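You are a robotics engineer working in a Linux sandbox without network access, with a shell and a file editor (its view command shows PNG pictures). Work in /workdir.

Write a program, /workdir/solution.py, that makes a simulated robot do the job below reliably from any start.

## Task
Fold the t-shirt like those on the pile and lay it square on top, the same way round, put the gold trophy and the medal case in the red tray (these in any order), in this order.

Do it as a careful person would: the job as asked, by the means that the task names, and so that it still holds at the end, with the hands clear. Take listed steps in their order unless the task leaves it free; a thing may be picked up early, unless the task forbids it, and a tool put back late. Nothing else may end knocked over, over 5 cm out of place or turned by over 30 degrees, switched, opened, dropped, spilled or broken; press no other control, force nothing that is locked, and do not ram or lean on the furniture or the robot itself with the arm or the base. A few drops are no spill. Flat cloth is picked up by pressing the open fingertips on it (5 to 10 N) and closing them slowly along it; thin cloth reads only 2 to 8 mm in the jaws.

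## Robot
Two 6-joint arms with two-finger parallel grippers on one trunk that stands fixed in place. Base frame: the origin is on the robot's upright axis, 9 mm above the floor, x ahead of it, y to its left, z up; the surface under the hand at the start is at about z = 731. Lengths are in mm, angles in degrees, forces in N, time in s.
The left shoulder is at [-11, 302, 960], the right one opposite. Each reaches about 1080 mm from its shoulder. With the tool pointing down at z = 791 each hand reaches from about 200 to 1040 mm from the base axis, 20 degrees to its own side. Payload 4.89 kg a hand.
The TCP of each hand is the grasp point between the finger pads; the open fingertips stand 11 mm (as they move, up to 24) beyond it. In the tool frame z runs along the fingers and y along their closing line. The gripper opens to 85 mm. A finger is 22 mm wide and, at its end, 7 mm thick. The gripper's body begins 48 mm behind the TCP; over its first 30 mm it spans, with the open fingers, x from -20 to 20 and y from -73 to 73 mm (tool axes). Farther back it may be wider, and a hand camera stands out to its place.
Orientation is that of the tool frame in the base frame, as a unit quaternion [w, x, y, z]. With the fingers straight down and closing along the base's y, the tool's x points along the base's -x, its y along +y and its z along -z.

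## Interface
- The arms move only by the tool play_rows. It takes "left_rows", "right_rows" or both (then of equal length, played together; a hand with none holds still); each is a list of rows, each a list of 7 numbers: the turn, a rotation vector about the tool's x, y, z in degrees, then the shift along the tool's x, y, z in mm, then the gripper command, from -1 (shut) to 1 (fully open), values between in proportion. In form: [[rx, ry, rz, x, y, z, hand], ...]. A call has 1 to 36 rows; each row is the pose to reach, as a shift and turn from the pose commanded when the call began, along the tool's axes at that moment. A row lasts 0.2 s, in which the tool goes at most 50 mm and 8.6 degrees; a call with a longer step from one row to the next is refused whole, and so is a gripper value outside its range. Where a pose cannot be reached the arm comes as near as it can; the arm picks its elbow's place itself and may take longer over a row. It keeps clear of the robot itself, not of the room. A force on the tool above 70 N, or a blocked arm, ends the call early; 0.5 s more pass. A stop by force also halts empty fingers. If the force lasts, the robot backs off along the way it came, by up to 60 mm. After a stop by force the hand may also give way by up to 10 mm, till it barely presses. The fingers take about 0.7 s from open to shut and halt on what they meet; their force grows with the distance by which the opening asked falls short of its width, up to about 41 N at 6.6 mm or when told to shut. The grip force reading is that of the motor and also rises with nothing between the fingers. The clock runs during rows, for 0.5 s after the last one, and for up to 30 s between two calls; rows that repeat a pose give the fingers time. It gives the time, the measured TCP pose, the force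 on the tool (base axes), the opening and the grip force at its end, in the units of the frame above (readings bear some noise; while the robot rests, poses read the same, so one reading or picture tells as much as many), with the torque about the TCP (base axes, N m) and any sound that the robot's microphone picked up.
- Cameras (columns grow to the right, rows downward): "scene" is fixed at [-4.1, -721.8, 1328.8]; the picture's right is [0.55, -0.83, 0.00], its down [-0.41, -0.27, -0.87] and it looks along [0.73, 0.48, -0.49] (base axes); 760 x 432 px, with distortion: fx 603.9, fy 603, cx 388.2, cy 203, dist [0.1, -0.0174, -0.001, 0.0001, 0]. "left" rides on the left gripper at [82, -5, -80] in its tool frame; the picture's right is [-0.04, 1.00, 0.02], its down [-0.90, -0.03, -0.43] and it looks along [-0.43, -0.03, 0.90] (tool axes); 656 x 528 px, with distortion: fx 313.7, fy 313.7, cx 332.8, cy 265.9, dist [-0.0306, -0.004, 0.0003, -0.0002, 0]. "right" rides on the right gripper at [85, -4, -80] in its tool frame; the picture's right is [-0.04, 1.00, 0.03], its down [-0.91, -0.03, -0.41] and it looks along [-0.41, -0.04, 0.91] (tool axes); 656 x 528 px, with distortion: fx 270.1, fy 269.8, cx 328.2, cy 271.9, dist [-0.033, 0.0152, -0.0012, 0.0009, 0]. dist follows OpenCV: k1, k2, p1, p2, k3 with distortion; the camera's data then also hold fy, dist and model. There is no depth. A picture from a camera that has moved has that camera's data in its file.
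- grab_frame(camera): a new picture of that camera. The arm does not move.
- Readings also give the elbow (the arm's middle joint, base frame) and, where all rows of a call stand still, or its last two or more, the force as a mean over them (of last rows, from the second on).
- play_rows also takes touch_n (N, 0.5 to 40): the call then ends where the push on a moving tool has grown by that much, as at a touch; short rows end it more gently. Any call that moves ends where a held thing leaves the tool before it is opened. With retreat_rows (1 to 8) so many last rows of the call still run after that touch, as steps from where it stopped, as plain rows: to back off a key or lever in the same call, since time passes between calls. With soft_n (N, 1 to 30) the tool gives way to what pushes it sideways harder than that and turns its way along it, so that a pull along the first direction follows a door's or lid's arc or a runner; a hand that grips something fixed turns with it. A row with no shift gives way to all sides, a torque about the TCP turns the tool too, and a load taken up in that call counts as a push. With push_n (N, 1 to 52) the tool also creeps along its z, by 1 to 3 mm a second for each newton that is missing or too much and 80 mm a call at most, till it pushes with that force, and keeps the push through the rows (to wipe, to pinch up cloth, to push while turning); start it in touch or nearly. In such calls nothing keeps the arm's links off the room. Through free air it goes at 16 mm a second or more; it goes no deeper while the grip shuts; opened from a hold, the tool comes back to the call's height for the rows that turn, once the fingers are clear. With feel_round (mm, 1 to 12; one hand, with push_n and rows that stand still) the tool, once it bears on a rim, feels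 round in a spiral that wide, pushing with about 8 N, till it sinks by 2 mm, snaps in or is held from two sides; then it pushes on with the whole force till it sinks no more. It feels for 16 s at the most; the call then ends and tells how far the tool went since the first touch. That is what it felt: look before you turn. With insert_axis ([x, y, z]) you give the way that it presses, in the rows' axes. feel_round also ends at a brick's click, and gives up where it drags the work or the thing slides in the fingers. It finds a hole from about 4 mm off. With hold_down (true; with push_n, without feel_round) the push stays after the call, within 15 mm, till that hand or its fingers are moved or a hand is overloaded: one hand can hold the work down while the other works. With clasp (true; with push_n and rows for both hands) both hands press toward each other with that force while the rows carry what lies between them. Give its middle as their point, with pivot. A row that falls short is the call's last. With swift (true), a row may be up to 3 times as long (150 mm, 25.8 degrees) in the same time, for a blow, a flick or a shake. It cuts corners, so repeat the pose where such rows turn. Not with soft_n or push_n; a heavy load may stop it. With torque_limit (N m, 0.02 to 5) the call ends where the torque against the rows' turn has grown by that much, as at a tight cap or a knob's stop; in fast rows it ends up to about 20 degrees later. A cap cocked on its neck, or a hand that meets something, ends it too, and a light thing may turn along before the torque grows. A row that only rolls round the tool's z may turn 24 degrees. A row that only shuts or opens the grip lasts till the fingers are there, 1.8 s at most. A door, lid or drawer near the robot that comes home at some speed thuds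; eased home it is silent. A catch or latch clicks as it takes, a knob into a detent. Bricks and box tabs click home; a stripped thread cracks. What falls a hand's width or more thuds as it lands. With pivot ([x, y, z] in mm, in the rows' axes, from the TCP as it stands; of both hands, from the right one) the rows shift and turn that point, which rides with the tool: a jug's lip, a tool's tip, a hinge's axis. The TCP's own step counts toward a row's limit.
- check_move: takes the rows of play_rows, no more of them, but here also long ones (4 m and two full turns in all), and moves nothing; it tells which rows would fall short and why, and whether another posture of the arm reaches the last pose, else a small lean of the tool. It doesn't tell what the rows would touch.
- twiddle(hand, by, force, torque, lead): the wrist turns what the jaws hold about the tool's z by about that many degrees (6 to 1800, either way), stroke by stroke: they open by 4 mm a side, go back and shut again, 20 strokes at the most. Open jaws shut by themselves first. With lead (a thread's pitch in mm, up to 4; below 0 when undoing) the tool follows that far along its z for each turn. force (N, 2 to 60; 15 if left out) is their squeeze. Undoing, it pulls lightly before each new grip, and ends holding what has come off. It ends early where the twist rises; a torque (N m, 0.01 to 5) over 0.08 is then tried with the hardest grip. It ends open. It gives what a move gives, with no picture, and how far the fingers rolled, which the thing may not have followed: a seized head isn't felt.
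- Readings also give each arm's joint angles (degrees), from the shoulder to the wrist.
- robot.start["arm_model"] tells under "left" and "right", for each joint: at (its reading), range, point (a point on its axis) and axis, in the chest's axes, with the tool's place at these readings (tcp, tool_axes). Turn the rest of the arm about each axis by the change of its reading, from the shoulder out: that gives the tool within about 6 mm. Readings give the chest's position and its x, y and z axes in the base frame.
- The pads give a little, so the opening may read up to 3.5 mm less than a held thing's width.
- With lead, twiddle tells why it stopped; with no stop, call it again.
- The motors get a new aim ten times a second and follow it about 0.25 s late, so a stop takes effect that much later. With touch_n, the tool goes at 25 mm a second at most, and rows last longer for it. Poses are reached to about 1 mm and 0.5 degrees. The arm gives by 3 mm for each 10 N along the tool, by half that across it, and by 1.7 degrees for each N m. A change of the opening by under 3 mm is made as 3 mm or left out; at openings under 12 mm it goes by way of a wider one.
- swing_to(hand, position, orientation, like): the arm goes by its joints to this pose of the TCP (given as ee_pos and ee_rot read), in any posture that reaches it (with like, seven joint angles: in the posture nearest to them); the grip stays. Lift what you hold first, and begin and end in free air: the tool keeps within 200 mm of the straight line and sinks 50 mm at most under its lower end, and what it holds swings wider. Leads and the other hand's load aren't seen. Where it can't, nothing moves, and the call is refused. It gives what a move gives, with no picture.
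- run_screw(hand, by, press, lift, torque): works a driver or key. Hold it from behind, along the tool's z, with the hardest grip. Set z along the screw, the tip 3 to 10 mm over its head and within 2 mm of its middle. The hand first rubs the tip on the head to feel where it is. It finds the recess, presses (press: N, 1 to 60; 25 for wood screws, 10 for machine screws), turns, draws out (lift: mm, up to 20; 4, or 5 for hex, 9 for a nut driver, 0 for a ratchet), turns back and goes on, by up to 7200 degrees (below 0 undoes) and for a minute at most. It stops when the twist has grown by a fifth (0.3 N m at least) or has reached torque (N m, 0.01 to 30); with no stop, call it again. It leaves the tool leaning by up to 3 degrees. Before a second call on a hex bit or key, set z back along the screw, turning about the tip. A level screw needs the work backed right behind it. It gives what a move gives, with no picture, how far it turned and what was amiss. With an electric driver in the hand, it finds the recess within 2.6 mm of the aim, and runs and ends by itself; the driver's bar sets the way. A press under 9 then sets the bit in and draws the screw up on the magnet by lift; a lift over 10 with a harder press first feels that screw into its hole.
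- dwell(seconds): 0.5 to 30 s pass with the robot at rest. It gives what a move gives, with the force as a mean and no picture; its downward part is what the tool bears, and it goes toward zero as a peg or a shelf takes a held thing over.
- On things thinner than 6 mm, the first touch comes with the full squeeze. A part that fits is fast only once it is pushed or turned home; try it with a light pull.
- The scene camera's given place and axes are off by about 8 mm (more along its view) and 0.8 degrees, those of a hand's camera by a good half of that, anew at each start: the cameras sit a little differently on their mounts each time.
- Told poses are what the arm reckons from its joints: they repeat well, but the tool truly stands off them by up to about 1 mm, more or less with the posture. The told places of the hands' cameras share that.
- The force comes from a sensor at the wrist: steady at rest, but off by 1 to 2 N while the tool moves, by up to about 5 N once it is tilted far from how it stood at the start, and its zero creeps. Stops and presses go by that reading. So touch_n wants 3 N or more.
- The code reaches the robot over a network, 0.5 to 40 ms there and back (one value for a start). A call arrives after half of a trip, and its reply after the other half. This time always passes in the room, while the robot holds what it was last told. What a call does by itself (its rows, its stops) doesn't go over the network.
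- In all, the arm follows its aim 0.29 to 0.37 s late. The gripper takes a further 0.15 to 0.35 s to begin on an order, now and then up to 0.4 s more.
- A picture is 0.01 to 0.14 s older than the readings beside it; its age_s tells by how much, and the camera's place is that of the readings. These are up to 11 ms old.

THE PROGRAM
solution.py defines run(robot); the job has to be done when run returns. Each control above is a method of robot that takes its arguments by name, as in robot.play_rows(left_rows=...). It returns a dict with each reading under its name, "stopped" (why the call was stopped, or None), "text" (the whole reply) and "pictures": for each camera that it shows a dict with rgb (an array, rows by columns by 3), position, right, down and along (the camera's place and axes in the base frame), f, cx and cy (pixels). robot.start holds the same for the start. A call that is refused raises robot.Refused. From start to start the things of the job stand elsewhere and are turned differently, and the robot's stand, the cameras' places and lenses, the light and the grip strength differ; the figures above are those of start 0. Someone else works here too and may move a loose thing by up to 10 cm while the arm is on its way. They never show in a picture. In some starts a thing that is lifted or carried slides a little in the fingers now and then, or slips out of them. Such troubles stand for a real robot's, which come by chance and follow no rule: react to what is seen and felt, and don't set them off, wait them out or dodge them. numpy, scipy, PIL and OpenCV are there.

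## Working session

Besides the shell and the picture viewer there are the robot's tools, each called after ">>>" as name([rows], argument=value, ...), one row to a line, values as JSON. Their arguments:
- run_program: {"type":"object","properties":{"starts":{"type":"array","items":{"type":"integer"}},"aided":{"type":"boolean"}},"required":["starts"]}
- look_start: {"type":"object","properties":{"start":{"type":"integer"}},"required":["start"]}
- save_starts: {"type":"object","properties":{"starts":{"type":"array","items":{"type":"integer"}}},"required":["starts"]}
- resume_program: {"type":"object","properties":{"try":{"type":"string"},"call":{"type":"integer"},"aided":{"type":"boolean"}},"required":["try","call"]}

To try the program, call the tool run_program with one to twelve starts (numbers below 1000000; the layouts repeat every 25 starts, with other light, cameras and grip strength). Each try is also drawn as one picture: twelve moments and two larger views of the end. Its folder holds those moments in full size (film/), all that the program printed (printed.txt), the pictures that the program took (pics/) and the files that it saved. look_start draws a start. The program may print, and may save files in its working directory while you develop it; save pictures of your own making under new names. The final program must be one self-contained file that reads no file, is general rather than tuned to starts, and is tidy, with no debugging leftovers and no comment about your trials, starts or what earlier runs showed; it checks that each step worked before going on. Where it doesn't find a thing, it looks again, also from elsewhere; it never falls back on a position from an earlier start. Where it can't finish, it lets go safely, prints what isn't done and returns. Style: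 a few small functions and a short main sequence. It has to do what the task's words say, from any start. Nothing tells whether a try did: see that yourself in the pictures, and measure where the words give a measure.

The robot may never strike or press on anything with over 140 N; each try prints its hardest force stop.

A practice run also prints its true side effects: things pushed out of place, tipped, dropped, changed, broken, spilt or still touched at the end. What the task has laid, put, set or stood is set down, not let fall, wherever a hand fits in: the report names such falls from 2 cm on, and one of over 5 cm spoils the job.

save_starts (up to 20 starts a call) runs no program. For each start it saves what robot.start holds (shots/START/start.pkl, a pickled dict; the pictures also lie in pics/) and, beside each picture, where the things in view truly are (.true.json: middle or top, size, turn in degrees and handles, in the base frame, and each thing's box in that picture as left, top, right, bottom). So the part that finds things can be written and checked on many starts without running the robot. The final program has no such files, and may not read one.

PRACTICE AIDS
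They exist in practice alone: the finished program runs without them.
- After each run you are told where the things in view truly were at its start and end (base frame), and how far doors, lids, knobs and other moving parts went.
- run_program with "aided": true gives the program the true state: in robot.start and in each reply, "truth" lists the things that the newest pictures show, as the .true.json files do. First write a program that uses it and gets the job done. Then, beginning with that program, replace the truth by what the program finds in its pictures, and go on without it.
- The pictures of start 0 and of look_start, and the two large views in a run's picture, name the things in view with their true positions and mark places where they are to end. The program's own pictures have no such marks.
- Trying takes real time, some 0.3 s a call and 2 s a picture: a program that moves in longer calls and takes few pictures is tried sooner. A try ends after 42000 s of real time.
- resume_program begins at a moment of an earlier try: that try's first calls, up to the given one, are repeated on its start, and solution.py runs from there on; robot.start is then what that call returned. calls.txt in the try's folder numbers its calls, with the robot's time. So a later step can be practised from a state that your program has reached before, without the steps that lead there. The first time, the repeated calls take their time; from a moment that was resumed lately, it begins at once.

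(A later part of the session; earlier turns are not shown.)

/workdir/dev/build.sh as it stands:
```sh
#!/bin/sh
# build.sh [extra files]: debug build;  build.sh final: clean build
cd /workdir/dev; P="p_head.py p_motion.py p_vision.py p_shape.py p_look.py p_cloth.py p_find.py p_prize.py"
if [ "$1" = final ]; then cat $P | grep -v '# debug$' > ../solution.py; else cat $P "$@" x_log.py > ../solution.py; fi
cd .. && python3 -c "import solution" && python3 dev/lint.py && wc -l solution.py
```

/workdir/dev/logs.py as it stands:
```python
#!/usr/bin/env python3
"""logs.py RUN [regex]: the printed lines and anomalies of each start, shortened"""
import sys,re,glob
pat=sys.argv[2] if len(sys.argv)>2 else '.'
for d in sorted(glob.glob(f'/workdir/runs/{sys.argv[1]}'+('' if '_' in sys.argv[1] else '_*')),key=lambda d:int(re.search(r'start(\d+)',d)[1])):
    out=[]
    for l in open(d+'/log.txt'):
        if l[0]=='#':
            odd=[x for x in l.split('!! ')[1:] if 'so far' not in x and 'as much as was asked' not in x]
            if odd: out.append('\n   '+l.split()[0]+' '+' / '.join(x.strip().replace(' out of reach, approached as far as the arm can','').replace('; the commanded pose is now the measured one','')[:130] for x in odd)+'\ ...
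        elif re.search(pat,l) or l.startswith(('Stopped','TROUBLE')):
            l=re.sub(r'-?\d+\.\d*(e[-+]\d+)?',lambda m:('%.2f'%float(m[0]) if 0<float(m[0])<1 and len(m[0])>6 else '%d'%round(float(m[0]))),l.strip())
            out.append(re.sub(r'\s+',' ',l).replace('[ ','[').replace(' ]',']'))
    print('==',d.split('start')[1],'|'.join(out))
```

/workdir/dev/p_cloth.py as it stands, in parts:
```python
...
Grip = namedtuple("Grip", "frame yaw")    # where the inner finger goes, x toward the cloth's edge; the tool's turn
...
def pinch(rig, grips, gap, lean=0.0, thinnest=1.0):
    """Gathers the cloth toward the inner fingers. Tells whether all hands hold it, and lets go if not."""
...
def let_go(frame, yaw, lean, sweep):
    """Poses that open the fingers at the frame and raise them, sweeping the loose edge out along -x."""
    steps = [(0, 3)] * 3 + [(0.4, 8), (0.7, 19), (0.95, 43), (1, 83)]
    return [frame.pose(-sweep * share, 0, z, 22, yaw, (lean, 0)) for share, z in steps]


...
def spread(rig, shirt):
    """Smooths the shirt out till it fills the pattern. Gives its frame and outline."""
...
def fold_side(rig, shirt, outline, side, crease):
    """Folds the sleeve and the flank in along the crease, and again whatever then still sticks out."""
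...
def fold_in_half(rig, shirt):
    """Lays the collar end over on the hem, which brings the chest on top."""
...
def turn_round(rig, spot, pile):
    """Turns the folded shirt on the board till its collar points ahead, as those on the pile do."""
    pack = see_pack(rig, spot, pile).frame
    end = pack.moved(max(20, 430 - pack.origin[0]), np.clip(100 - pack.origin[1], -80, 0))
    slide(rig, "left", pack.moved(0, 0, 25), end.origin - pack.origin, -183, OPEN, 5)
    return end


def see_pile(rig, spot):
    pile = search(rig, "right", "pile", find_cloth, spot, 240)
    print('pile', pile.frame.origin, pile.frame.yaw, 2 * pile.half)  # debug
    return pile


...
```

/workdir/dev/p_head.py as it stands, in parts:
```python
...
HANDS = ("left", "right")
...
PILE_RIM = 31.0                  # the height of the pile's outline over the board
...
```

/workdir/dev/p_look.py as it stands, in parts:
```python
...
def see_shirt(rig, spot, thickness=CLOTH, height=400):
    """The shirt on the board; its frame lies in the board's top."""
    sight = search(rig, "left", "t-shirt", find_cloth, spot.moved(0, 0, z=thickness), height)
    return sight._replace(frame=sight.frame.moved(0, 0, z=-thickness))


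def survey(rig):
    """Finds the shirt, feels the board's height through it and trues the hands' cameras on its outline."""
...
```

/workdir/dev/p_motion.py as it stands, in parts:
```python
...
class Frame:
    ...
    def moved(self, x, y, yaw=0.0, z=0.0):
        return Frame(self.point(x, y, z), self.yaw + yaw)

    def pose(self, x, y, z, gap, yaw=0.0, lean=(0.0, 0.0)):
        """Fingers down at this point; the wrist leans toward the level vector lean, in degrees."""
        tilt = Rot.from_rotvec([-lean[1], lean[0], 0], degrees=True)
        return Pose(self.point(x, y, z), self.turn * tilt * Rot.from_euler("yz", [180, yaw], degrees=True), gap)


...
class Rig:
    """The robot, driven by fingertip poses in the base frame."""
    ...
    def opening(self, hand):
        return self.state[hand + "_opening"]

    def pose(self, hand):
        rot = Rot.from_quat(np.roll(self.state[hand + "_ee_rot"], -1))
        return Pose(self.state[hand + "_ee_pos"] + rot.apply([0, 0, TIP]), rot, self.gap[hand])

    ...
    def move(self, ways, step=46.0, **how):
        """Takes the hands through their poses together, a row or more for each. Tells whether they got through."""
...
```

>>> run_program(starts=[2,7,9,10,14,18,20,23])

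```text
start 2: the program ran to its end; ended at 237 s after 118 calls; force stops 0; side effects: none; picture: runs/015_start2/film.png
truly, at the start (base frame, mm): green t-shirt middle [699.0, 233.0, 757.0], its own corners (two of the hem, then the upper outer ends) [[485.0, 57.0, 755.0], [460.0, 390.0, 755.0], [836.0, 429.0, 754.0], [839.0, 3.0, 755.0]], the middle of its top edge [817.0, 203.0, 764.0], 93% lying open; gold trophy middle [899.0, -107.0, 789.0], turned 41.0 degrees; prize tray top [837.0, -278.0, 757.0], turned 94.0 degrees; medal case middle [806.0, -119.0, 763.0], turned 165.0 degrees; folded green t-shirt middle [618.0, -202.0, 784.0], turned -81.0 degrees; folded green t-shirt middle [629.0, -195.0, 763.0], turned -84.0 degrees; white shirt board middle [623.0, -196.0, 750.0], turned -82.0 degrees; red tray middle [837.0, -278.0, 763.0], turned 94.0 degrees; small prize board middle [848.0, -207.0, 750.0], turned -87.0 degrees; cream folding board middle [695.0, 243.0, 750.0], turned -85.0 degrees; orange duster middle [1020.0, -277.0, 771.0], its own corners [[1034.0, -259.0, 754.0], [1100.0, -329.0, 757.0], [1066.0, -244.0, 807.0], [921.0, -175.0, 793.0]], 31% lying open
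truly, at the end (base frame, mm): green t-shirt middle [608.0, -203.0, 806.0], its own corners (two of the hem, then the upper outer ends) [[696.0, -145.0, 810.0], [710.0, -228.0, 805.0], [612.0, -185.0, 799.0], [600.0, -166.0, 803.0]], the middle of its top edge [722.0, -182.0, 796.0], 29% lying open; gold trophy middle [838.0, -307.0, 793.0], turned 5.0 degrees; prize tray top [837.0, -279.0, 757.0], turned 94.0 degrees; medal case middle [835.0, -248.0, 767.0], turned -175.0 degrees; folded green t-shirt middle [618.0, -202.0, 784.0], turned -81.0 degrees; folded green t-shirt middle [629.0, -195.0, 763.0], turned -84.0 degrees; white shirt board middle [623.0, -196.0, 750.0], turned -82.0 degrees; cream folding board middle [688.0, 242.0, 750.0], turned -85.0 degrees; red tray middle [837.0, -279.0, 763.0], turned 94.0 degrees

start 7: the program ran to its end; ended at 215 s after 109 calls; force stops 0; side effects: none; picture: runs/015_start7/film.png
truly, at the start (base frame, mm): green t-shirt middle [557.0, 41.0, 757.0], its own corners (two of the hem, then the upper outer ends) [[311.0, -81.0, 759.0], [353.0, 240.0, 757.0], [709.0, 273.0, 757.0], [632.0, -226.0, 757.0]], the middle of its top edge [757.0, 10.0, 756.0], 100% lying open; gold trophy middle [572.0, -356.0, 790.0], turned -141.0 degrees; prize tray top [566.0, -469.0, 759.0], turned 77.0 degrees; medal case middle [608.0, -265.0, 766.0], turned -102.0 degrees; red tray middle [566.0, -469.0, 766.0], turned 77.0 degrees; cream folding board middle [551.0, 42.0, 752.0], turned -99.0 degrees; small prize board middle [580.0, -404.0, 752.0], turned -103.0 degrees; folded green t-shirt middle [371.0, -382.0, 785.0], turned -101.0 degrees; folded green t-shirt middle [381.0, -383.0, 764.0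], turned -104.0 degrees; orange duster middle [735.0, -533.0, 773.0], its own corners [[751.0, -520.0, 756.0], [797.0, -605.0, 759.0], [794.0, -515.0, 807.0], [669.0, -408.0, 797.0]], 30% lying open; white shirt board middle [377.0, -379.0, 751.0], turned -102.0 degrees; blue dish middle [760.0, -545.0, 765.0], turned -100.0 degrees
truly, at the end (base frame, mm): green t-shirt middle [363.0, -373.0, 808.0], its own corners (two of the hem, then the upper outer ends) [[479.0, -361.0, 809.0], [459.0, -439.0, 810.0], [354.0, -377.0, 801.0], [347.0, -303.0, 804.0]], the middle of its top edge [468.0, -400.0, 804.0], 27% lying open; gold trophy middle [560.0, -500.0, 794.0], turned 167.0 degrees; prize tray top [566.0, -469.0, 759.0], turned 77.0 degrees; medal case middle [573.0, -436.0, 769.0], turned 167.0 degrees; red tray middle [566.0, -469.0, 766.0], turned 77.0 degrees; small prize board middle [580.0, -404.0, 752.0], turned -103.0 degrees; folded green t-shirt middle [371.0, -382.0, 785.0], turned -101.0 degrees; folded green t-shirt middle [381.0, -383.0, 764.0], turned -104.0 degrees; white shirt board middle [377.0, -379.0, 751.0], turned -102.0 degrees; orange duster middle [735.0, -533.0, 773.0], its own corners [[751.0, -520.0, 756.0], [797.0, -605.0, 759.0], [794.0, -515.0, 807.0], [669.0, -408.0, 797.0]], 30% lying open; blue dish middle [760.0, -545.0, 765.0], turned -100.0 degrees

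start 9: the program ran to its end; ended at 248 s after 128 calls; force stops 0; side effects: none; picture: runs/015_start9/film.png
truly, at the start (base frame, mm): green t-shirt middle [468.0, 138.0, 747.0], its own corners (two of the hem, then the upper outer ends) [[231.0, -23.0, 745.0], [384.0, 182.0, 764.0], [580.0, 392.0, 746.0], [577.0, -112.0, 746.0]], the middle of its top edge [666.0, 139.0, 746.0], 98% lying open; gold trophy middle [570.0, -239.0, 777.0], turned 79.0 degrees; prize tray top [561.0, -394.0, 748.0], turned 90.0 degrees; medal case middle [638.0, -167.0, 754.0], turned 165.0 degrees; red tray middle [561.0, -394.0, 755.0], turned 90.0 degrees; small prize board middle [561.0, -310.0, 741.0], turned -92.0 degrees; folded green t-shirt middle [340.0, -295.0, 775.0], turned -84.0 degrees; cream folding board middle [458.0, 141.0, 741.0], turned -90.0 degrees; folded green t-shirt middle [352.0, -287.0, 754.0], turned -87.0 degrees; white shirt board middle [345.0, -290.0, 741.0], turned -86.0 degrees; orange duster middle [725.0, -369.0, 762.0], its own corners [[743.0, -354.0, 745.0], [793.0, -438.0, 748.0], [780.0, -347.0, 799.0], [638.0, -256.0, 775.0]], 31% lying open; blue dish middle [754.0, -379.0, 752.0], turned -97.0 degrees
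truly, at the end (base frame, mm): green t-shirt middle [325.0, -294.0, 797.0], its own corners (two of the hem, then the upper outer ends) [[416.0, -249.0, 797.0], [427.0, -324.0, 796.0], [326.0, -308.0, 790.0], [288.0, -217.0, 794.0]], the middle of its top edge [439.0, -285.0, 787.0], 28% lying open; gold trophy middle [560.0, -428.0, 782.0], turned 1.0 degrees; prize tray top [561.0, -394.0, 748.0], turned 90.0 degrees; medal case middle [559.0, -361.0, 758.0], turned -180.0 degrees; red tray middle [561.0, -394.0, 755.0], turned 90.0 degrees; small prize board middle [561.0, -310.0, 741.0], turned -92.0 degrees; folded green t-shirt middle [340.0, -295.0, 775.0], turned -84.0 degrees; orange duster middle [725.0, -369.0, 762.0], its own corners [[743.0, -354.0, 745.0], [793.0, -438.0, 748.0], [780.0, -347.0, 799.0], [638.0, -256.0, 775.0]], 31% lying open; folded green t-shirt middle [352.0, -287.0, 754.0], turned -87.0 degrees; white shirt board middle [345.0, -290.0, 741.0], turned -86.0 degrees; blue dish middle [754.0, -379.0, 752.0], turned -97.0 degrees; cream folding board middle [457.0, 141.0, 741.0], turned -90.0 degrees

start 10: the program ran to its end; ended at 206 s after 94 calls; force stops 0; side effects: none; picture: runs/015_start10/film.png
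truly, at the start (base frame, mm): green t-shirt middle [544.0, 70.0, 739.0], its own corners (two of the hem, then the upper outer ends) [[360.0, -74.0, 738.0], [323.0, 249.0, 738.0], [676.0, 313.0, 739.0], [634.0, -189.0, 739.0]], the middle of its top edge [744.0, 55.0, 738.0], 100% lying open; gold trophy middle [683.0, -281.0, 772.0], turned 121.0 degrees; prize tray top [615.0, -421.0, 741.0], turned 88.0 degrees; medal case middle [598.0, -239.0, 748.0], turned -17.0 degrees; cream folding board middle [537.0, 74.0, 734.0], turned -95.0 degrees; red tray middle [615.0, -421.0, 749.0], turned 88.0 degrees; orange duster middle [758.0, -471.0, 756.0], its own corners [[775.0, -458.0, 738.0], [823.0, -543.0, 741.0], [810.0, -446.0, 793.0], [682.0, -351.0, 760.0]], 31% lying open; small prize board middle [611.0, -373.0, 734.0], turned -96.0 degrees; folded green t-shirt middle [388.0, -341.0, 769.0], turned -97.0 degrees; blue dish middle [786.0, -483.0, 746.0], turned -100.0 degrees; folded green t-shirt middle [398.0, -340.0, 747.0], turned -100.0 degrees
truly, at the end (base frame, mm): green t-shirt middle [424.0, 62.0, 750.0], its own corners (two of the hem, then the upper outer ends) [[470.0, 115.0, 753.0], [529.0, 34.0, 748.0], [424.0, 6.0, 746.0], [368.0, 120.0, 746.0]], the middle of its top edge [531.0, 77.0, 738.0], 26% lying open; gold trophy middle [683.0, -281.0, 772.0], turned 121.0 degrees; prize tray top [615.0, -421.0, 741.0], turned 88.0 degrees; medal case middle [598.0, -239.0, 748.0], turned -17.0 degrees; folded green t-shirt middle [388.0, -341.0, 769.0], turned -97.0 degrees; red tray middle [615.0, -421.0, 749.0], turned 88.0 degrees; small prize board middle [611.0, -373.0, 734.0], turned -96.0 degrees; folded green t-shirt middle [398.0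, -340.0, 747.0], turned -100.0 degrees; white shirt board middle [394.0, -337.0, 734.0], turned -98.0 degrees; orange duster middle [758.0, -471.0, 756.0], its own corners [[775.0, -458.0, 738.0], [823.0, -543.0, 741.0], [810.0, -446.0, 793.0], [682.0, -351.0, 760.0]], 31% lying open; blue dish middle [786.0, -483.0, 746.0], turned -100.0 degrees; cream folding board middle [533.0, 74.0, 734.0], turned -95.0 degrees

start 14: the program ran to its end; ended at 222 s after 107 calls; force stops 0; side effects: none; picture: runs/015_start14/film.png
truly, at the start (base frame, mm): green t-shirt middle [700.0, 257.0, 749.0], its own corners (two of the hem, then the upper outer ends) [[481.0, 74.0, 749.0], [457.0, 406.0, 749.0], [796.0, 517.0, 750.0], [833.0, 14.0, 750.0]], the middle of its top edge [902.0, 272.0, 749.0], 100% lying open; gold trophy middle [858.0, -137.0, 784.0], turned -2.0 degrees; prize tray top [855.0, -246.0, 752.0], turned 91.0 degrees; medal case middle [890.0, -62.0, 758.0], turned 85.0 degrees; folded green t-shirt middle [624.0, -185.0, 779.0], turned -90.0 degrees; folded green t-shirt middle [634.0, -187.0, 758.0], turned -92.0 degrees; white shirt board middle [629.0, -181.0, 745.0], turned -91.0 degrees; red tray middle [855.0, -246.0, 758.0], turned 91.0 degrees; cream folding board middle [694.0, 257.0, 744.0], turned -86.0 degrees; small prize board middle [853.0, -178.0, 745.0], turned -89.0 degrees; orange duster middle [1033.0, -242.0, 766.0], its own corners [[1045.0, -225.0, 749.0], [1116.0, -289.0, 752.0], [1079.0, -209.0, 805.0], [932.0, -141.0, 784.0]], 31% lying open
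truly, at the end (base frame, mm): green t-shirt middle [608.0, -179.0, 803.0], its own corners (two of the hem, then the upper outer ends) [[709.0, -144.0, 802.0], [704.0, -223.0, 800.0], [612.0, -185.0, 794.0], [594.0, -157.0, 794.0]], the middle of its top edge [721.0, -176.0, 791.0], 28% lying open; gold trophy middle [855.0, -279.0, 787.0], turned 1.0 degrees; prize tray top [855.0, -246.0, 752.0], turned 91.0 degrees; medal case middle [854.0, -209.0, 762.0], turned 2.0 degrees; folded green t-shirt middle [624.0, -185.0, 779.0], turned -90.0 degrees; cream folding board middle [679.0, 257.0, 744.0], turned -87.0 degrees; folded green t-shirt middle [634.0, -187.0, 758.0], turned -92.0 degrees; white shirt board middle [629.0, -181.0, 745.0], turned -91.0 degrees

start 18: the program ran to its end; ended at 222 s after 112 calls; force stops 0; side effects: none; picture: runs/015_start18/film.png
truly, at the start (base frame, mm): green t-shirt middle [545.0, 126.0, 757.0], its own corners (two of the hem, then the upper outer ends) [[319.0, -51.0, 756.0], [442.0, 159.0, 760.0], [636.0, 388.0, 756.0], [672.0, -115.0, 756.0]], the middle of its top edge [741.0, 143.0, 756.0], 97% lying open; gold trophy middle [663.0, -291.0, 786.0], turned 27.0 degrees; prize tray top [662.0, -408.0, 757.0], turned 90.0 degrees; medal case middle [623.0, -238.0, 764.0], turned 95.0 degrees; folded green t-shirt middle [429.0, -331.0, 785.0], turned -90.0 degrees; folded green t-shirt middle [439.0, -329.0, 764.0], turned -93.0 degrees; white shirt board middle [434.0, -326.0, 751.0], turned -91.0 degrees; cream folding board middle [533.0, 128.0, 751.0], turned -86.0 degrees; red tray middle [662.0, -408.0, 764.0], turned 90.0 degrees; small prize board middle [649.0, -344.0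, 750.0], turned -87.0 degrees; orange duster middle [819.0, -416.0, 773.0], its own corners [[832.0, -402.0, 755.0], [896.0, -474.0, 758.0], [868.0, -380.0, 807.0], [722.0, -312.0, 774.0]], 31% lying open; blue dish middle [848.0, -422.0, 763.0], turned -89.0 degrees
truly, at the end (base frame, mm): green t-shirt middle [413.0, -329.0, 808.0], its own corners (two of the hem, then the upper outer ends) [[512.0, -286.0, 802.0], [509.0, -375.0, 811.0], [441.0, -306.0, 804.0], [385.0, -233.0, 802.0]], the middle of its top edge [525.0, -326.0, 797.0], 29% lying open; gold trophy middle [664.0, -440.0, 789.0], turned 0.0 degrees; prize tray top [662.0, -408.0, 757.0], turned 90.0 degrees; medal case middle [663.0, -375.0, 768.0], turned 0.0 degrees; folded green t-shirt middle [429.0, -331.0, 785.0], turned -90.0 degrees; folded green t-shirt middle [439.0, -329.0, 764.0], turned -93.0 degrees; white shirt board middle [434.0, -326.0, 751.0], turned -91.0 degrees; red tray middle [662.0, -408.0, 764.0], turned 90.0 degrees; small prize board middle [649.0, -344.0, 750.0], turned -87.0 degrees; cream folding board middle [532.0, 128.0, 751.0], turned -86.0 degrees; orange duster middle [819.0, -415.0, 772.0], its own corners [[832.0, -401.0, 755.0], [896.0, -474.0, 758.0], [865.0, -378.0, 807.0], [722.0, -312.0, 776.0]], 31% lying open; blue dish middle [848.0, -422.0, 763.0], turned -89.0 degrees

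start 20: the program ran to its end; ended at 223 s after 114 calls; force stops 0; side effects: none; picture: runs/015_start20/film.png
truly, at the start (base frame, mm): green t-shirt middle [596.0, -27.0, 742.0], its own corners (two of the hem, then the upper outer ends) [[512.0, -90.0, 758.0], [391.0, 174.0, 741.0], [748.0, 200.0, 741.0], [657.0, -297.0, 741.0]], the middle of its top edge [789.0, -65.0, 741.0], 97% lying open; gold trophy middle [590.0, -462.0, 770.0], turned 114.0 degrees; prize tray top [556.0, -569.0, 742.0], turned 69.0 degrees; medal case middle [611.0, -389.0, 749.0], turned -15.0 degrees; cream folding board middle [584.0, -27.0, 736.0], turned -100.0 degrees; red tray middle [556.0, -569.0, 749.0], turned 69.0 degrees; folded green t-shirt middle [378.0, -421.0, 770.0], turned -109.0 degrees; folded green t-shirt middle [387.0, -426.0, 749.0], turned -112.0 degrees; small prize board middle [577.0, -501.0, 736.0], turned -107.0 degrees; white shirt board middle [384.0, -418.0, 736.0], turned -110.0 degrees; orange duster middle [718.0, -641.0, 758.0], its own corners [[735.0, -633.0, 740.0], [778.0, -717.0, 743.0], [773.0, -617.0, 788.0], [650.0, -521.0, 756.0]], 32% lying open; blue dish middle [745.0, -656.0, 747.0], turned -103.0 degrees
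truly, at the end (base frame, mm): green t-shirt middle [363.0, -411.0, 793.0], its own corners (two of the hem, then the upper outer ends) [[476.0, -408.0, 793.0], [445.0, -488.0, 794.0], [370.0, -408.0, 785.0], [364.0, -366.0, 789.0]], the middle of its top edge [469.0, -442.0, 788.0], 28% lying open; gold trophy middle [543.0, -599.0, 774.0], turned 160.0 degrees; prize tray top [556.0, -569.0, 742.0], turned 69.0 degrees; medal case middle [568.0, -538.0, 753.0], turned -21.0 degrees; folded green t-shirt middle [378.0, -421.0, 770.0], turned -109.0 degrees; folded green t-shirt middle [387.0, -426.0, 749.0], turned -112.0 degrees; small prize board middle [577.0, -501.0, 736.0], turned -107.0 degrees; white shirt board middle [384.0, -418.0, 736.0], turned -110.0 degrees; red tray middle [556.0, -569.0, 749.0], turned 69.0 degrees; orange duster middle [718.0, -641.0, 758.0], its own corners [[735.0, -633.0, 740.0], [778.0, -717.0, 743.0], [773.0, -617.0, 788.0], [650.0, -521.0, 756.0]], 32% lying open; blue dish middle [745.0, -656.0, 747.0], turned -103.0 degrees

start 23: the program ran to its end; ended at 227 s after 102 calls; force stops 0; side effects: none; picture: runs/015_start23/film.png
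truly, at the start (base frame, mm): green t-shirt middle [654.0, 151.0, 758.0], its own corners (two of the hem, then the upper outer ends) [[564.0, 120.0, 770.0], [399.0, 280.0, 756.0], [732.0, 412.0, 757.0], [796.0, -89.0, 757.0]], the middle of its top edge [852.0, 173.0, 756.0], 97% lying open; gold trophy middle [731.0, -239.0, 791.0], turned -139.0 degrees; prize tray top [761.0, -362.0, 758.0], turned 97.0 degrees; medal case middle [769.0, -170.0, 765.0], turned -9.0 degrees; folded green t-shirt middle [525.0, -329.0, 785.0], turned -90.0 degrees; cream folding board middle [645.0, 146.0, 751.0], turned -83.0 degrees; red tray middle [761.0, -362.0, 765.0], turned 97.0 degrees; folded green t-shirt middle [535.0, -329.0, 764.0], turned -93.0 degrees; white shirt board middle [530.0, -325.0, 751.0], turned -91.0 degrees; small prize board middle [752.0, -289.0, 751.0], turned -83.0 degrees; orange duster middle [910.0, -384.0, 773.0], its own corners [[925.0, -367.0, 755.0], [988.0, -441.0, 758.0], [958.0, -349.0, 810.0], [808.0, -281.0, 779.0]], 32% lying open; blue dish middle [940.0, -390.0, 763.0], turned -88.0 degrees
truly, at the end (base frame, mm): green t-shirt middle [503.0, -297.0, 811.0], its own corners (two of the hem, then the upper outer ends) [[609.0, -292.0, 800.0], [489.0, -156.0, 750.0], [483.0, -346.0, 804.0], [485.0, -289.0, 815.0]], the middle of its top edge [622.0, -325.0, 797.0], 29% lying open; gold trophy middle [731.0, -239.0, 791.0], turned -139.0 degrees; prize tray top [761.0, -362.0, 758.0], turned 97.0 degrees; medal case middle [769.0, -170.0, 765.0], turned -9.0 degrees; folded green t-shirt middle [525.0, -330.0, 785.0], turned -90.0 degrees; folded green t-shirt middle [535.0, -329.0, 764.0], turned -93.0 degrees; white shirt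 board middle [531.0, -325.0, 751.0], turned -91.0 degrees; red tray middle [761.0, -362.0, 765.0], turned 97.0 degrees; small prize board middle [752.0, -289.0, 751.0], turned -83.0 degrees; cream folding board middle [629.0, 144.0, 751.0], turned -83.0 degrees
```

```bash
cd /workdir; dev/logs.py 015 'spread|strip|pack|end'; for d in runs/015*; do echo $d $(grep 'push_n=6' $d/log.txt | grep -o ' o[0-9]\.[0-9]\| o1[0-9]\.[0-9]'); done; dev/stages.py 6 280 'pack|end' 015
```

```text
== 2 spread [696 243 753] 5 0.64 [223 52] 78|spread [695 248 753] 6 0.94 [212 66] 8|strip [688 246 753] 5 [445 188]|pack [561 232 753] 5 [227 193]|pack [588 156 753] 7 [223 194]|end [-110 -105] [114 96]
== 7 spread [554 42 755] -9 0.98 [216 36] 3|strip [546 42 755] -9 [446 186]|pack [431 62 755] -8 [217 190]|pack [454 58 755] -4 [217 191]|end [-109 -94] [117 106]
== 9 spread [458 141 745] -1 0.83 [-226 167] 102|spread [458 142 745] -1 0.99 [8 169] 3|
   #36 left hand: row 18 (row 18: the arm would meet the other arm; short by 7.0 mm and 0.0 degrees)
   |
   #37 left hand: row 1 (row 1: the arm would meet the other arm; short by 31.0 mm and 0.0 degrees)
   |strip [449 136 745] -3 [448 186]|pack [324 142 745] -3 [225 192]|pack [430 94 745] -1 [222 192]|end [-115 -101] [113 99]
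== 10 spread [537 71 737] -4 0.83 [220 -45] 3|strip [531 65 737] -5 [445 186]|pack [410 76 737] -5 [220 188]|pack [429 74 737] -2 [215 189]|pack [433 71 737] 0 [217 187]|pack [436 67 737] 4 [217 187]|pack [436 65 737] 6 [218 187]|Stopped, as the folded t-shirt can't be picked up. Not done: fold the t-shirt onto the pile; put the gold trophy in the tray; put the medal case in the tray.
== 14 spread [694 258 748] 4 1 [216 36] 3|strip [687 250 748] 3 [448 185]|pack [557 240 748] 0.20 [231 192]|pack [574 161 748] 1 [226 194]|end [-118 -94] [112 107]
== 18 spread [537 129 754] 4 0.79 [-226 167] 107|spread [536 129 754] 4 0.98 [218 41] 2|strip [530 124 754] 2 [450 190]|pack [401 117 754] 2 [230 202]|pack [436 102 754] 3 [230 204]|end [-118 -110] [112 101]
== 20 spread [586 -27 739] -10 0.80 [-227 -164] 98|spread [576 -31 739] -11 0.99 [220 -45] 4|strip [569 -33 739] -12 [447 187]|pack [449 -9 739] -12 [227 192]|pack [472 -15 739] -9 [223 193]|end [-115 -98] [113 102]
== 23 spread [648 147 754] 8 0.80 [-224 -167] 108|spread [648 148 754] 8 1 [220 -45] 3|strip [642 139 754] 6 [450 184]|pack [518 126 754] 5 [229 191]|pack [544 100 754] 7 [227 192]|pack [544 98 754] 9 [226 193]|pack [549 98 754] 10 [228 194]|pack [558 102 754] 8 [228 194]|end [-113 -98] [112 158]|Stopped, as the t-shirt doesn't lie square on the pile. Not done: fold the t-shirt onto the pile; put the gold trophy in the tray; put the medal case in the tray.
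runs/015_start10 o3.1 o2.4 o4.1 o3.1 o3.7 o2.7 o2.7 o6.8 o2.7 o6.5 o2.7 o6.5 o2.7 o6.8
runs/015_start14 o3.2 o3.9 o3.7 o2.8 o3.7 o3.2 o6.0 o3.9
runs/015_start18 o3.1 o2.5 o3.7 o2.5 o3.7 o3.1 o3.7 o6.5
runs/015_start2 o4.0 o3.6 o3.2 o2.8 o3.6 o3.2 o6.4 o6.8
runs/015_start20 o3.1 o2.4 o3.1 o2.8 o3.5 o2.4 o5.9 o5.9
runs/015_start23 o3.0 o2.3 o3.4 o2.7 o4.9 o3.4 o3.4 o3.0 o3.4 o4.9 o3.4 o3.4 o4.2 o4.2
runs/015_start7 o4.0 o2.3 o3.6 o3.6 o3.6 o2.3 o6.0 o5.6
runs/015_start9 o3.6 o2.8 o3.2 o2.4 o4.8 o2.0 o4.8 o6.0
29
```

View /workdir/v/m.jpg

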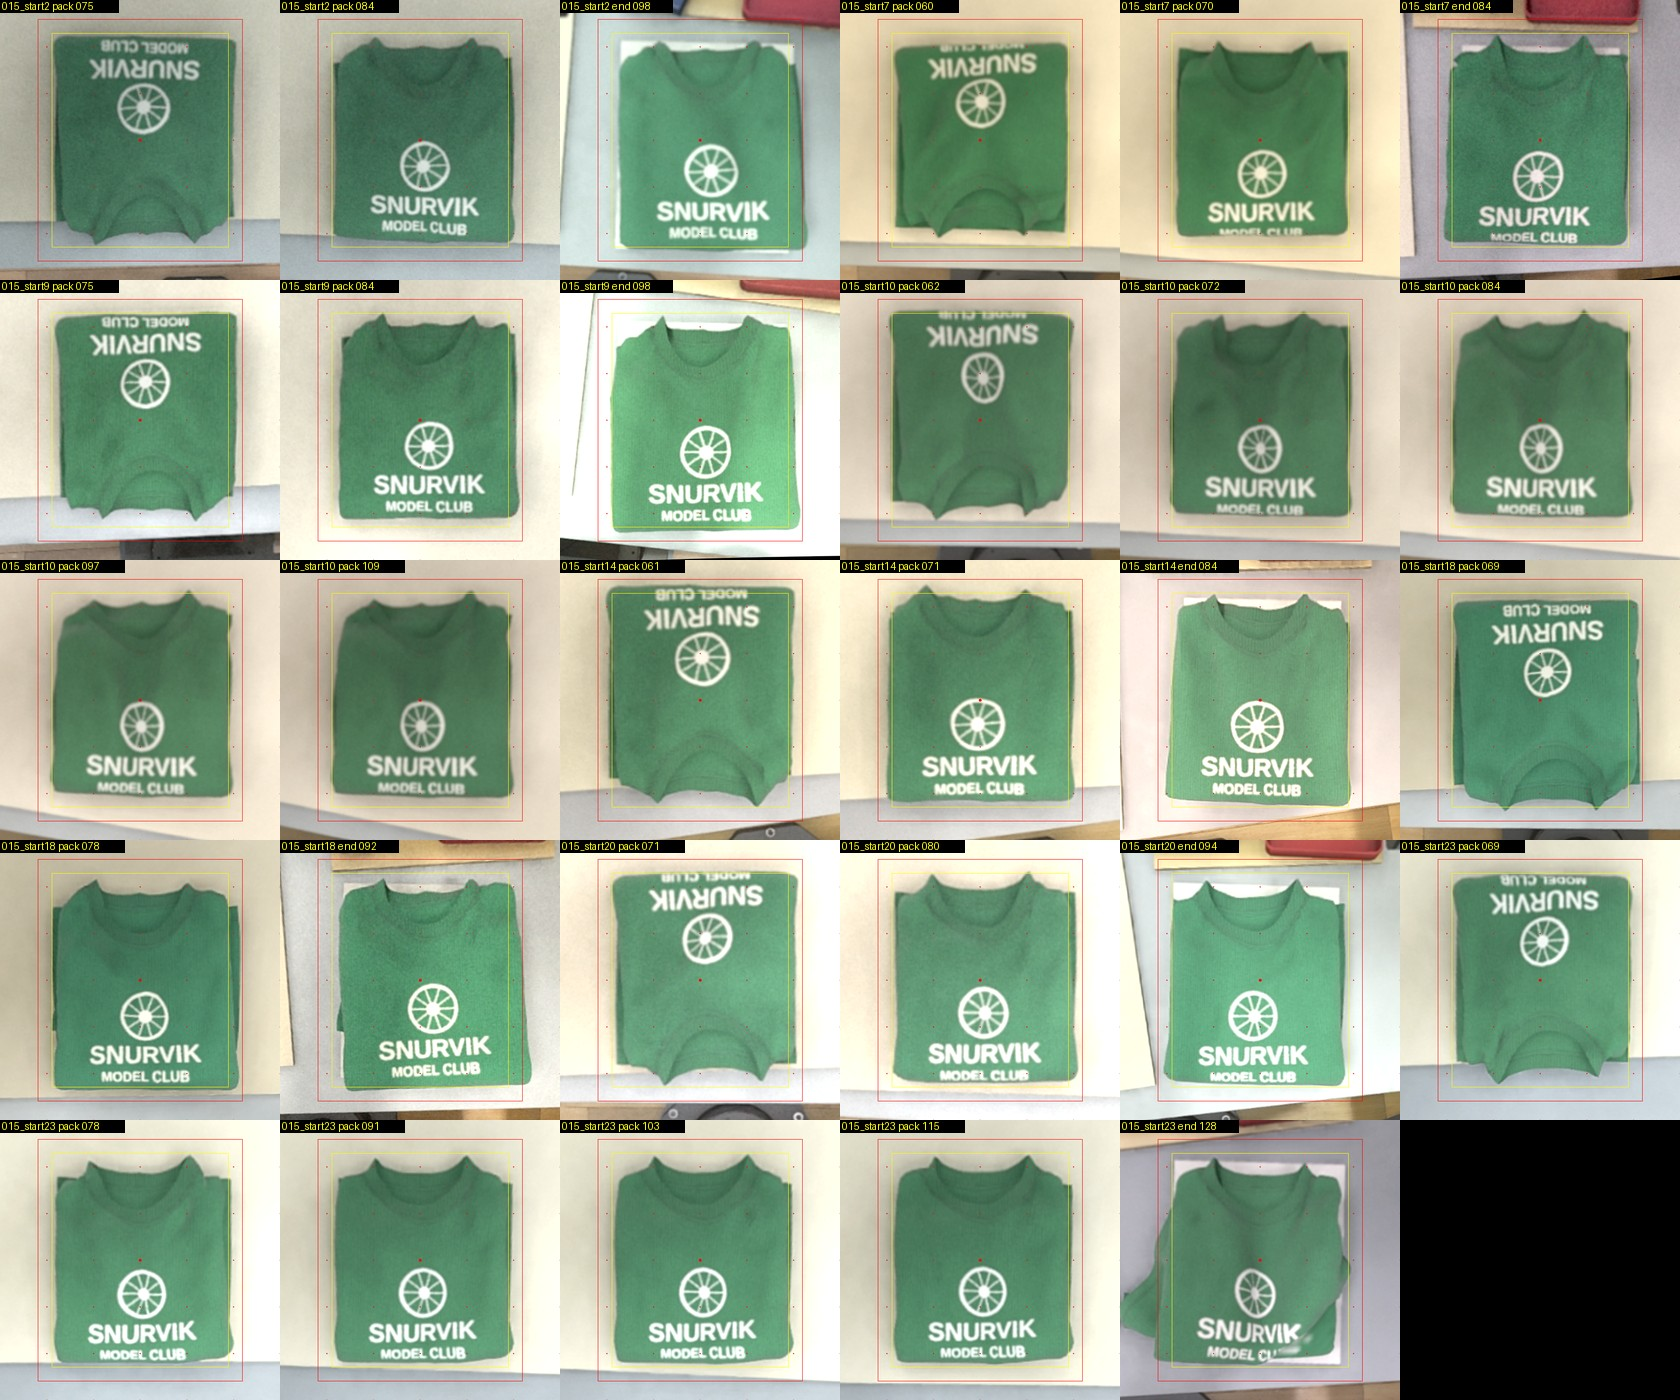

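```bash
cd /workdir/dev; cat > e10.py <<'E'

def run(robot):
    rig = Rig(robot)
    board = survey(rig)
    pile = see_pile(rig, board.moved(-130, -440, z=PILE_RIM))
    shirt, outline = spread(rig, board)
    for side in (-1, 1):
        shirt, outline = fold_side(rig, shirt, outline, side, pile.half[1] + 2)
    spot = turn_round(rig, fold_in_half(rig, shirt), pile)
    V = dict(a=(0, 68, 72, 68, 6), b=(40, 62, 64, 64, 7), c=(0, 68, 72, 68, 0), d=(70, 60, 62, 54, 8), e=(0, 68, 72, 68, 11))
    rng = np.random.default_rng(int(board.origin[0] * 10))
    for name in [*rng.permutation(list(V)), *rng.permutation(list('abd'))]:
        splay, back, y, gap, lean = V[name]
        pack, half, _ = see_shirt(rig, spot, 12, 280); print('pack', pack.origin, pack.yaw, 2 * half)
        grips = {hand: Grip(pack.moved(half[0] - back, y * side), (splay - 90) * side) for hand, side in zip(HANDS, (1, -1))}
        try:
            pinch(rig, grips, gap, lean, thinnest=-1)
        except Trouble as e:
            print('trial', name, e); continue
        o = [rig.opening(h) for h in HANDS]
        def at(g, x, z): return g.frame.pose(x, 0, z, 0, g.yaw)
        arc = [(0, 20), (-4, 50), (-14, 80), (-30, 115)]
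        rig.move({h: [at(g, *p) for p in arc + arc[-1:] * 4] for h, g in grips.items()}, step=25)
        T = robot.grab_frame(camera='left')['truth']
        t = [t for t in T if t['name'] == 'green t-shirt'][0]
        print('trial', name, [int(10 * x) for x in o], [int(c[2] - board.origin[2]) for c in t['own_corners'][:2]], [int(b['centre'][0]) for b in T if 'cream' in b['name']])
        rig.move({h: [at(g, *p) for p in arc[::-1] + [(2, 10)]] + let_go(g.frame.moved(2, 0, z=10), g.yaw, 0, -12) for h, g in grips.items()}, step=25)
E
./build.sh e10.py
```

```text
unused set()
long lines [773, 778, 789, 790, 802, 804, 805, 806]
810 solution.py
```

>>> run_program(starts=[5,8,10,12,21,23], aided=true)

```text
start 5: the program ran to its end; ended at 309 s after 133 calls; force stops 0; side effects: none; picture: runs/016_start5/film.png
truly, at the start (base frame, mm): green t-shirt middle [544.0, 273.0, 754.0], its own corners (two of the hem, then the upper outer ends) [[381.0, 38.0, 754.0], [270.0, 352.0, 754.0], [568.0, 549.0, 755.0], [737.0, 73.0, 755.0]], the middle of its top edge [735.0, 340.0, 754.0], 100% lying open; gold trophy middle [747.0, -104.0, 786.0], turned -146.0 degrees; prize tray top [793.0, -229.0, 756.0], turned 105.0 degrees; medal case middle [792.0, -43.0, 762.0], turned -10.0 degrees; red tray middle [793.0, -229.0, 763.0], turned 105.0 degrees; cream folding board middle [538.0, 270.0, 749.0], turned -71.0 degrees; folded green t-shirt middle [535.0, -164.0, 783.0], turned -80.0 degrees; small prize board middle [776.0, -162.0, 749.0], turned -75.0 degrees; folded green t-shirt middle [545.0, -163.0, 762.0], turned -83.0 degrees; white shirt board middle [540.0, -158.0, 749.0], turned -82.0 degrees; orange duster middle [960.0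, -203.0, 769.0], its own corners [[970.0, -182.0, 753.0], [1048.0, -238.0, 756.0], [997.0, -153.0, 794.0], [839.0, -122.0, 786.0]], 31% lying open; blue dish middle [989.0, -202.0, 760.0], turned -74.0 degrees
truly, at the end (base frame, mm): green t-shirt middle [483.0, 172.0, 765.0], its own corners (two of the hem, then the upper outer ends) [[596.0, 224.0, 771.0], [605.0, 179.0, 770.0], [492.0, 151.0, 757.0], [477.0, 176.0, 757.0]], the middle of its top edge [565.0, 191.0, 758.0], 28% lying open; gold trophy middle [747.0, -104.0, 786.0], turned -146.0 degrees; prize tray top [793.0, -229.0, 756.0], turned 105.0 degrees; medal case middle [792.0, -43.0, 762.0], turned -10.0 degrees; cream folding board middle [517.0, 262.0, 749.0], turned -71.0 degrees; folded green t-shirt middle [545.0, -163.0, 762.0], turned -83.0 degrees; folded green t-shirt middle [535.0, -164.0, 783.0], turned -80.0 degrees; white shirt board middle [540.0, -158.0, 749.0], turned -82.0 degrees; small prize board middle [776.0, -162.0, 749.0], turned -75.0 degrees; red tray middle [793.0, -229.0, 763.0], turned 105.0 degrees

start 8: the program ran to its end; ended at 312 s after 139 calls; force stops 0; side effects: none; picture: runs/016_start8/film.png
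truly, at the start (base frame, mm): green t-shirt middle [638.0, 227.0, 747.0], its own corners (two of the hem, then the upper outer ends) [[443.0, 18.0, 747.0], [378.0, 345.0, 747.0], [701.0, 496.0, 748.0], [799.0, 1.0, 748.0]], the middle of its top edge [836.0, 266.0, 747.0], 100% lying open; gold trophy middle [805.0, -98.0, 782.0], turned 142.0 degrees; prize tray top [837.0, -281.0, 749.0], turned 99.0 degrees; medal case middle [850.0, -82.0, 756.0], turned -160.0 degrees; cream folding board middle [632.0, 225.0, 742.0], turned -79.0 degrees; folded green t-shirt middle [586.0, -217.0, 776.0], turned -83.0 degrees; folded green t-shirt middle [595.0, -215.0, 755.0], turned -86.0 degrees; white shirt board middle [590.0, -212.0, 742.0], turned -85.0 degrees; red tray middle [837.0, -281.0, 756.0], turned 99.0 degrees; small prize board middle [817.0, -205.0, 742.0], turned -81.0 degrees
truly, at the end (base frame, mm): green t-shirt middle [604.0, 195.0, 760.0], its own corners (two of the hem, then the upper outer ends) [[724.0, 210.0, 765.0], [696.0, 266.0, 747.0], [663.0, 145.0, 751.0], [622.0, 256.0, 767.0]], the middle of its top edge [669.0, 157.0, 748.0], 28% lying open; gold trophy middle [805.0, -98.0, 782.0], turned 142.0 degrees; prize tray top [837.0, -281.0, 749.0], turned 99.0 degrees; medal case middle [850.0, -82.0, 756.0], turned -160.0 degrees; cream folding board middle [606.0, 231.0, 742.0], turned -81.0 degrees; folded green t-shirt middle [595.0, -215.0, 755.0], turned -86.0 degrees; folded green t-shirt middle [586.0, -217.0, 776.0], turned -83.0 degrees; white shirt board middle [590.0, -212.0, 742.0], turned -85.0 degrees; small prize board middle [817.0, -205.0, 742.0], turned -81.0 degrees; red tray middle [837.0, -281.0, 756.0], turned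 99.0 degrees

start 10: the program ran to its end; ended at 307 s after 137 calls; force stops 0; side effects: none; picture: runs/016_start10/film.png
truly, at the start (base frame, mm): green t-shirt middle [544.0, 70.0, 739.0], its own corners (two of the hem, then the upper outer ends) [[360.0, -74.0, 738.0], [323.0, 249.0, 738.0], [676.0, 313.0, 739.0], [634.0, -189.0, 739.0]], the middle of its top edge [744.0, 55.0, 738.0], 100% lying open; gold trophy middle [683.0, -281.0, 772.0], turned 121.0 degrees; prize tray top [615.0, -421.0, 741.0], turned 88.0 degrees; medal case middle [598.0, -239.0, 748.0], turned -17.0 degrees; cream folding board middle [537.0, 74.0, 734.0], turned -95.0 degrees; red tray middle [615.0, -421.0, 749.0], turned 88.0 degrees; orange duster middle [758.0, -471.0, 756.0], its own corners [[775.0, -458.0, 738.0], [823.0, -543.0, 741.0], [810.0, -446.0, 793.0], [682.0, -351.0, 760.0]], 31% lying open; small prize board middle [611.0, -373.0, 734.0], turned -96.0 degrees; folded green t-shirt middle [388.0, -341.0, 769.0], turned -97.0 degrees; blue dish middle [786.0, -483.0, 746.0], turned -100.0 degrees; folded green t-shirt middle [398.0, -340.0, 747.0], turned -100.0 degrees
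truly, at the end (base frame, mm): green t-shirt middle [477.0, 22.0, 751.0], its own corners (two of the hem, then the upper outer ends) [[609.0, -2.0, 767.0], [530.0, 22.0, 766.0], [483.0, -37.0, 744.0], [493.0, 110.0, 738.0]], the middle of its top edge [528.0, 67.0, 738.0], 27% lying open; gold trophy middle [683.0, -281.0, 772.0], turned 121.0 degrees; prize tray top [615.0, -421.0, 741.0], turned 88.0 degrees; medal case middle [598.0, -239.0, 748.0], turned -17.0 degrees; cream folding board middle [493.0, 69.0, 734.0], turned -94.0 degrees; folded green t-shirt middle [398.0, -340.0, 747.0], turned -100.0 degrees; folded green t-shirt middle [388.0, -341.0, 769.0], turned -97.0 degrees; small prize board middle [611.0, -373.0, 734.0], turned -96.0 degrees; white shirt board middle [394.0, -337.0, 734.0], turned -98.0 degrees; red tray middle [615.0, -421.0, 749.0], turned 88.0 degrees

start 12: the program ran to its end; ended at 311 s after 143 calls; force stops 0; side effects: none; picture: runs/016_start12/film.png
truly, at the start (base frame, mm): green t-shirt middle [645.0, 217.0, 747.0], its own corners (two of the hem, then the upper outer ends) [[422.0, 38.0, 747.0], [404.0, 371.0, 747.0], [746.0, 475.0, 748.0], [773.0, -29.0, 748.0]], the middle of its top edge [847.0, 228.0, 747.0], 100% lying open; gold trophy middle [700.0, -133.0, 777.0], turned 64.0 degrees; prize tray top [759.0, -309.0, 749.0], turned 93.0 degrees; medal case middle [777.0, -135.0, 755.0], turned 1.0 degrees; folded green t-shirt middle [528.0, -230.0, 776.0], turned -87.0 degrees; folded green t-shirt middle [538.0, -227.0, 755.0], turned -90.0 degrees; white shirt board middle [533.0, -225.0, 742.0], turned -88.0 degrees; red tray middle [759.0, -309.0, 757.0], turned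 93.0 degrees; small prize board middle [755.0, -244.0, 742.0], turned -87.0 degrees; cream folding board middle [638.0, 217.0, 742.0], turned -87.0 degrees; orange duster middle [928.0, -362.0, 764.0], its own corners [[940.0, -345.0, 746.0], [1004.0, -418.0, 750.0], [982.0, -334.0, 799.0], [834.0, -256.0, 786.0]], 30% lying open
truly, at the end (base frame, mm): green t-shirt middle [619.0, 151.0, 759.0], its own corners (two of the hem, then the upper outer ends) [[759.0, 167.0, 762.0], [745.0, 114.0, 761.0], [608.0, 94.0, 755.0], [607.0, 164.0, 750.0]], the middle of its top edge [690.0, 135.0, 751.0], 29% lying open; gold trophy middle [700.0, -133.0, 777.0], turned 64.0 degrees; prize tray top [759.0, -309.0, 749.0], turned 93.0 degrees; medal case middle [777.0, -135.0, 755.0], turned 1.0 degrees; cream folding board middle [623.0, 218.0, 742.0], turned -87.0 degrees; small prize board middle [755.0, -244.0, 742.0], turned -87.0 degrees; folded green t-shirt middle [538.0, -227.0, 755.0], turned -90.0 degrees; folded green t-shirt middle [528.0, -230.0, 776.0], turned -87.0 degrees; white shirt board middle [533.0, -225.0, 742.0], turned -88.0 degrees; red tray middle [759.0, -309.0, 757.0], turned 93.0 degrees

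start 21: the program ran to its end; ended at 309 s after 142 calls; force stops 0; side effects: none; picture: runs/016_start21/film.png
truly, at the start (base frame, mm): green t-shirt middle [643.0, 90.0, 753.0], its own corners (two of the hem, then the upper outer ends) [[492.0, 60.0, 763.0], [432.0, 282.0, 753.0], [786.0, 325.0, 752.0], [724.0, -176.0, 753.0]], the middle of its top edge [842.0, 64.0, 752.0], 100% lying open; gold trophy middle [709.0, -322.0, 784.0], turned 110.0 degrees; prize tray top [690.0, -443.0, 753.0], turned 85.0 degrees; medal case middle [685.0, -261.0, 760.0], turned -6.0 degrees; cream folding board middle [635.0, 89.0, 747.0], turned -97.0 degrees; folded green t-shirt middle [470.0, -320.0, 781.0], turned -89.0 degrees; folded green t-shirt middle [482.0, -312.0, 760.0], turned -92.0 degrees; white shirt board middle [475.0, -315.0, 747.0], turned -90.0 degrees; red tray middle [690.0, -443.0, 760.0], turned 85.0 degrees; small prize board middle [696.0, -374.0, 747.0], turned -95.0 degrees; orange duster middle [849.0, -470.0, 768.0], its own corners [[868.0, -454.0, 751.0], [919.0, -537.0, 754.0], [902.0, -439.0, 795.0], [758.0, -360.0, 788.0]], 31% lying open
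truly, at the end (base frame, mm): green t-shirt middle [585.0, 93.0, 763.0], its own corners (two of the hem, then the upper outer ends) [[714.0, 101.0, 761.0], [702.0, 47.0, 763.0], [600.0, 83.0, 755.0], [586.0, 154.0, 760.0]], the middle of its top edge [661.0, 93.0, 757.0], 29% lying open; gold trophy middle [709.0, -322.0, 784.0], turned 110.0 degrees; prize tray top [690.0, -443.0, 753.0], turned 85.0 degrees; medal case middle [685.0, -261.0, 760.0], turned -6.0 degrees; cream folding board middle [607.0, 92.0, 747.0], turned -97.0 degrees; folded green t-shirt middle [482.0, -312.0, 760.0], turned -92.0 degrees; folded green t-shirt middle [470.0, -320.0, 781.0], turned -89.0 degrees; white shirt board middle [475.0, -315.0, 747.0], turned -90.0 degrees; small prize board middle [696.0, -374.0, 747.0], turned -95.0 degrees

start 23: the program ran to its end; ended at 325 s after 148 calls; force stops 0; side effects: none; picture: runs/016_start23/film.png
truly, at the start (base frame, mm): green t-shirt middle [654.0, 151.0, 758.0], its own corners (two of the hem, then the upper outer ends) [[564.0, 120.0, 770.0], [399.0, 280.0, 756.0], [732.0, 412.0, 757.0], [796.0, -89.0, 757.0]], the middle of its top edge [852.0, 173.0, 756.0], 97% lying open; gold trophy middle [731.0, -239.0, 791.0], turned -139.0 degrees; prize tray top [761.0, -362.0, 758.0], turned 97.0 degrees; medal case middle [769.0, -170.0, 765.0], turned -9.0 degrees; folded green t-shirt middle [525.0, -329.0, 785.0], turned -90.0 degrees; cream folding board middle [645.0, 146.0, 751.0], turned -83.0 degrees; red tray middle [761.0, -362.0, 765.0], turned 97.0 degrees; folded green t-shirt middle [535.0, -329.0, 764.0], turned -93.0 degrees; white shirt board middle [530.0, -325.0, 751.0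], turned -91.0 degrees; small prize board middle [752.0, -289.0, 751.0], turned -83.0 degrees; orange duster middle [910.0, -384.0, 773.0], its own corners [[925.0, -367.0, 755.0], [988.0, -441.0, 758.0], [958.0, -349.0, 810.0], [808.0, -281.0, 779.0]], 32% lying open; blue dish middle [940.0, -390.0, 763.0], turned -88.0 degrees
truly, at the end (base frame, mm): green t-shirt middle [613.0, 96.0, 766.0], its own corners (two of the hem, then the upper outer ends) [[747.0, 122.0, 772.0], [735.0, 66.0, 767.0], [627.0, 69.0, 761.0], [636.0, 149.0, 764.0]], the middle of its top edge [695.0, 88.0, 760.0], 29% lying open; gold trophy middle [731.0, -239.0, 791.0], turned -139.0 degrees; prize tray top [761.0, -362.0, 758.0], turned 97.0 degrees; medal case middle [769.0, -170.0, 765.0], turned -9.0 degrees; cream folding board middle [619.0, 145.0, 751.0], turned -83.0 degrees; small prize board middle [752.0, -289.0, 751.0], turned -83.0 degrees; folded green t-shirt middle [535.0, -329.0, 764.0], turned -93.0 degrees; folded green t-shirt middle [525.0, -329.0, 785.0], turned -90.0 degrees; white shirt board middle [530.0, -325.0, 751.0], turned -91.0 degrees; red tray middle [761.0, -362.0, 765.0], turned 97.0 degrees
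```

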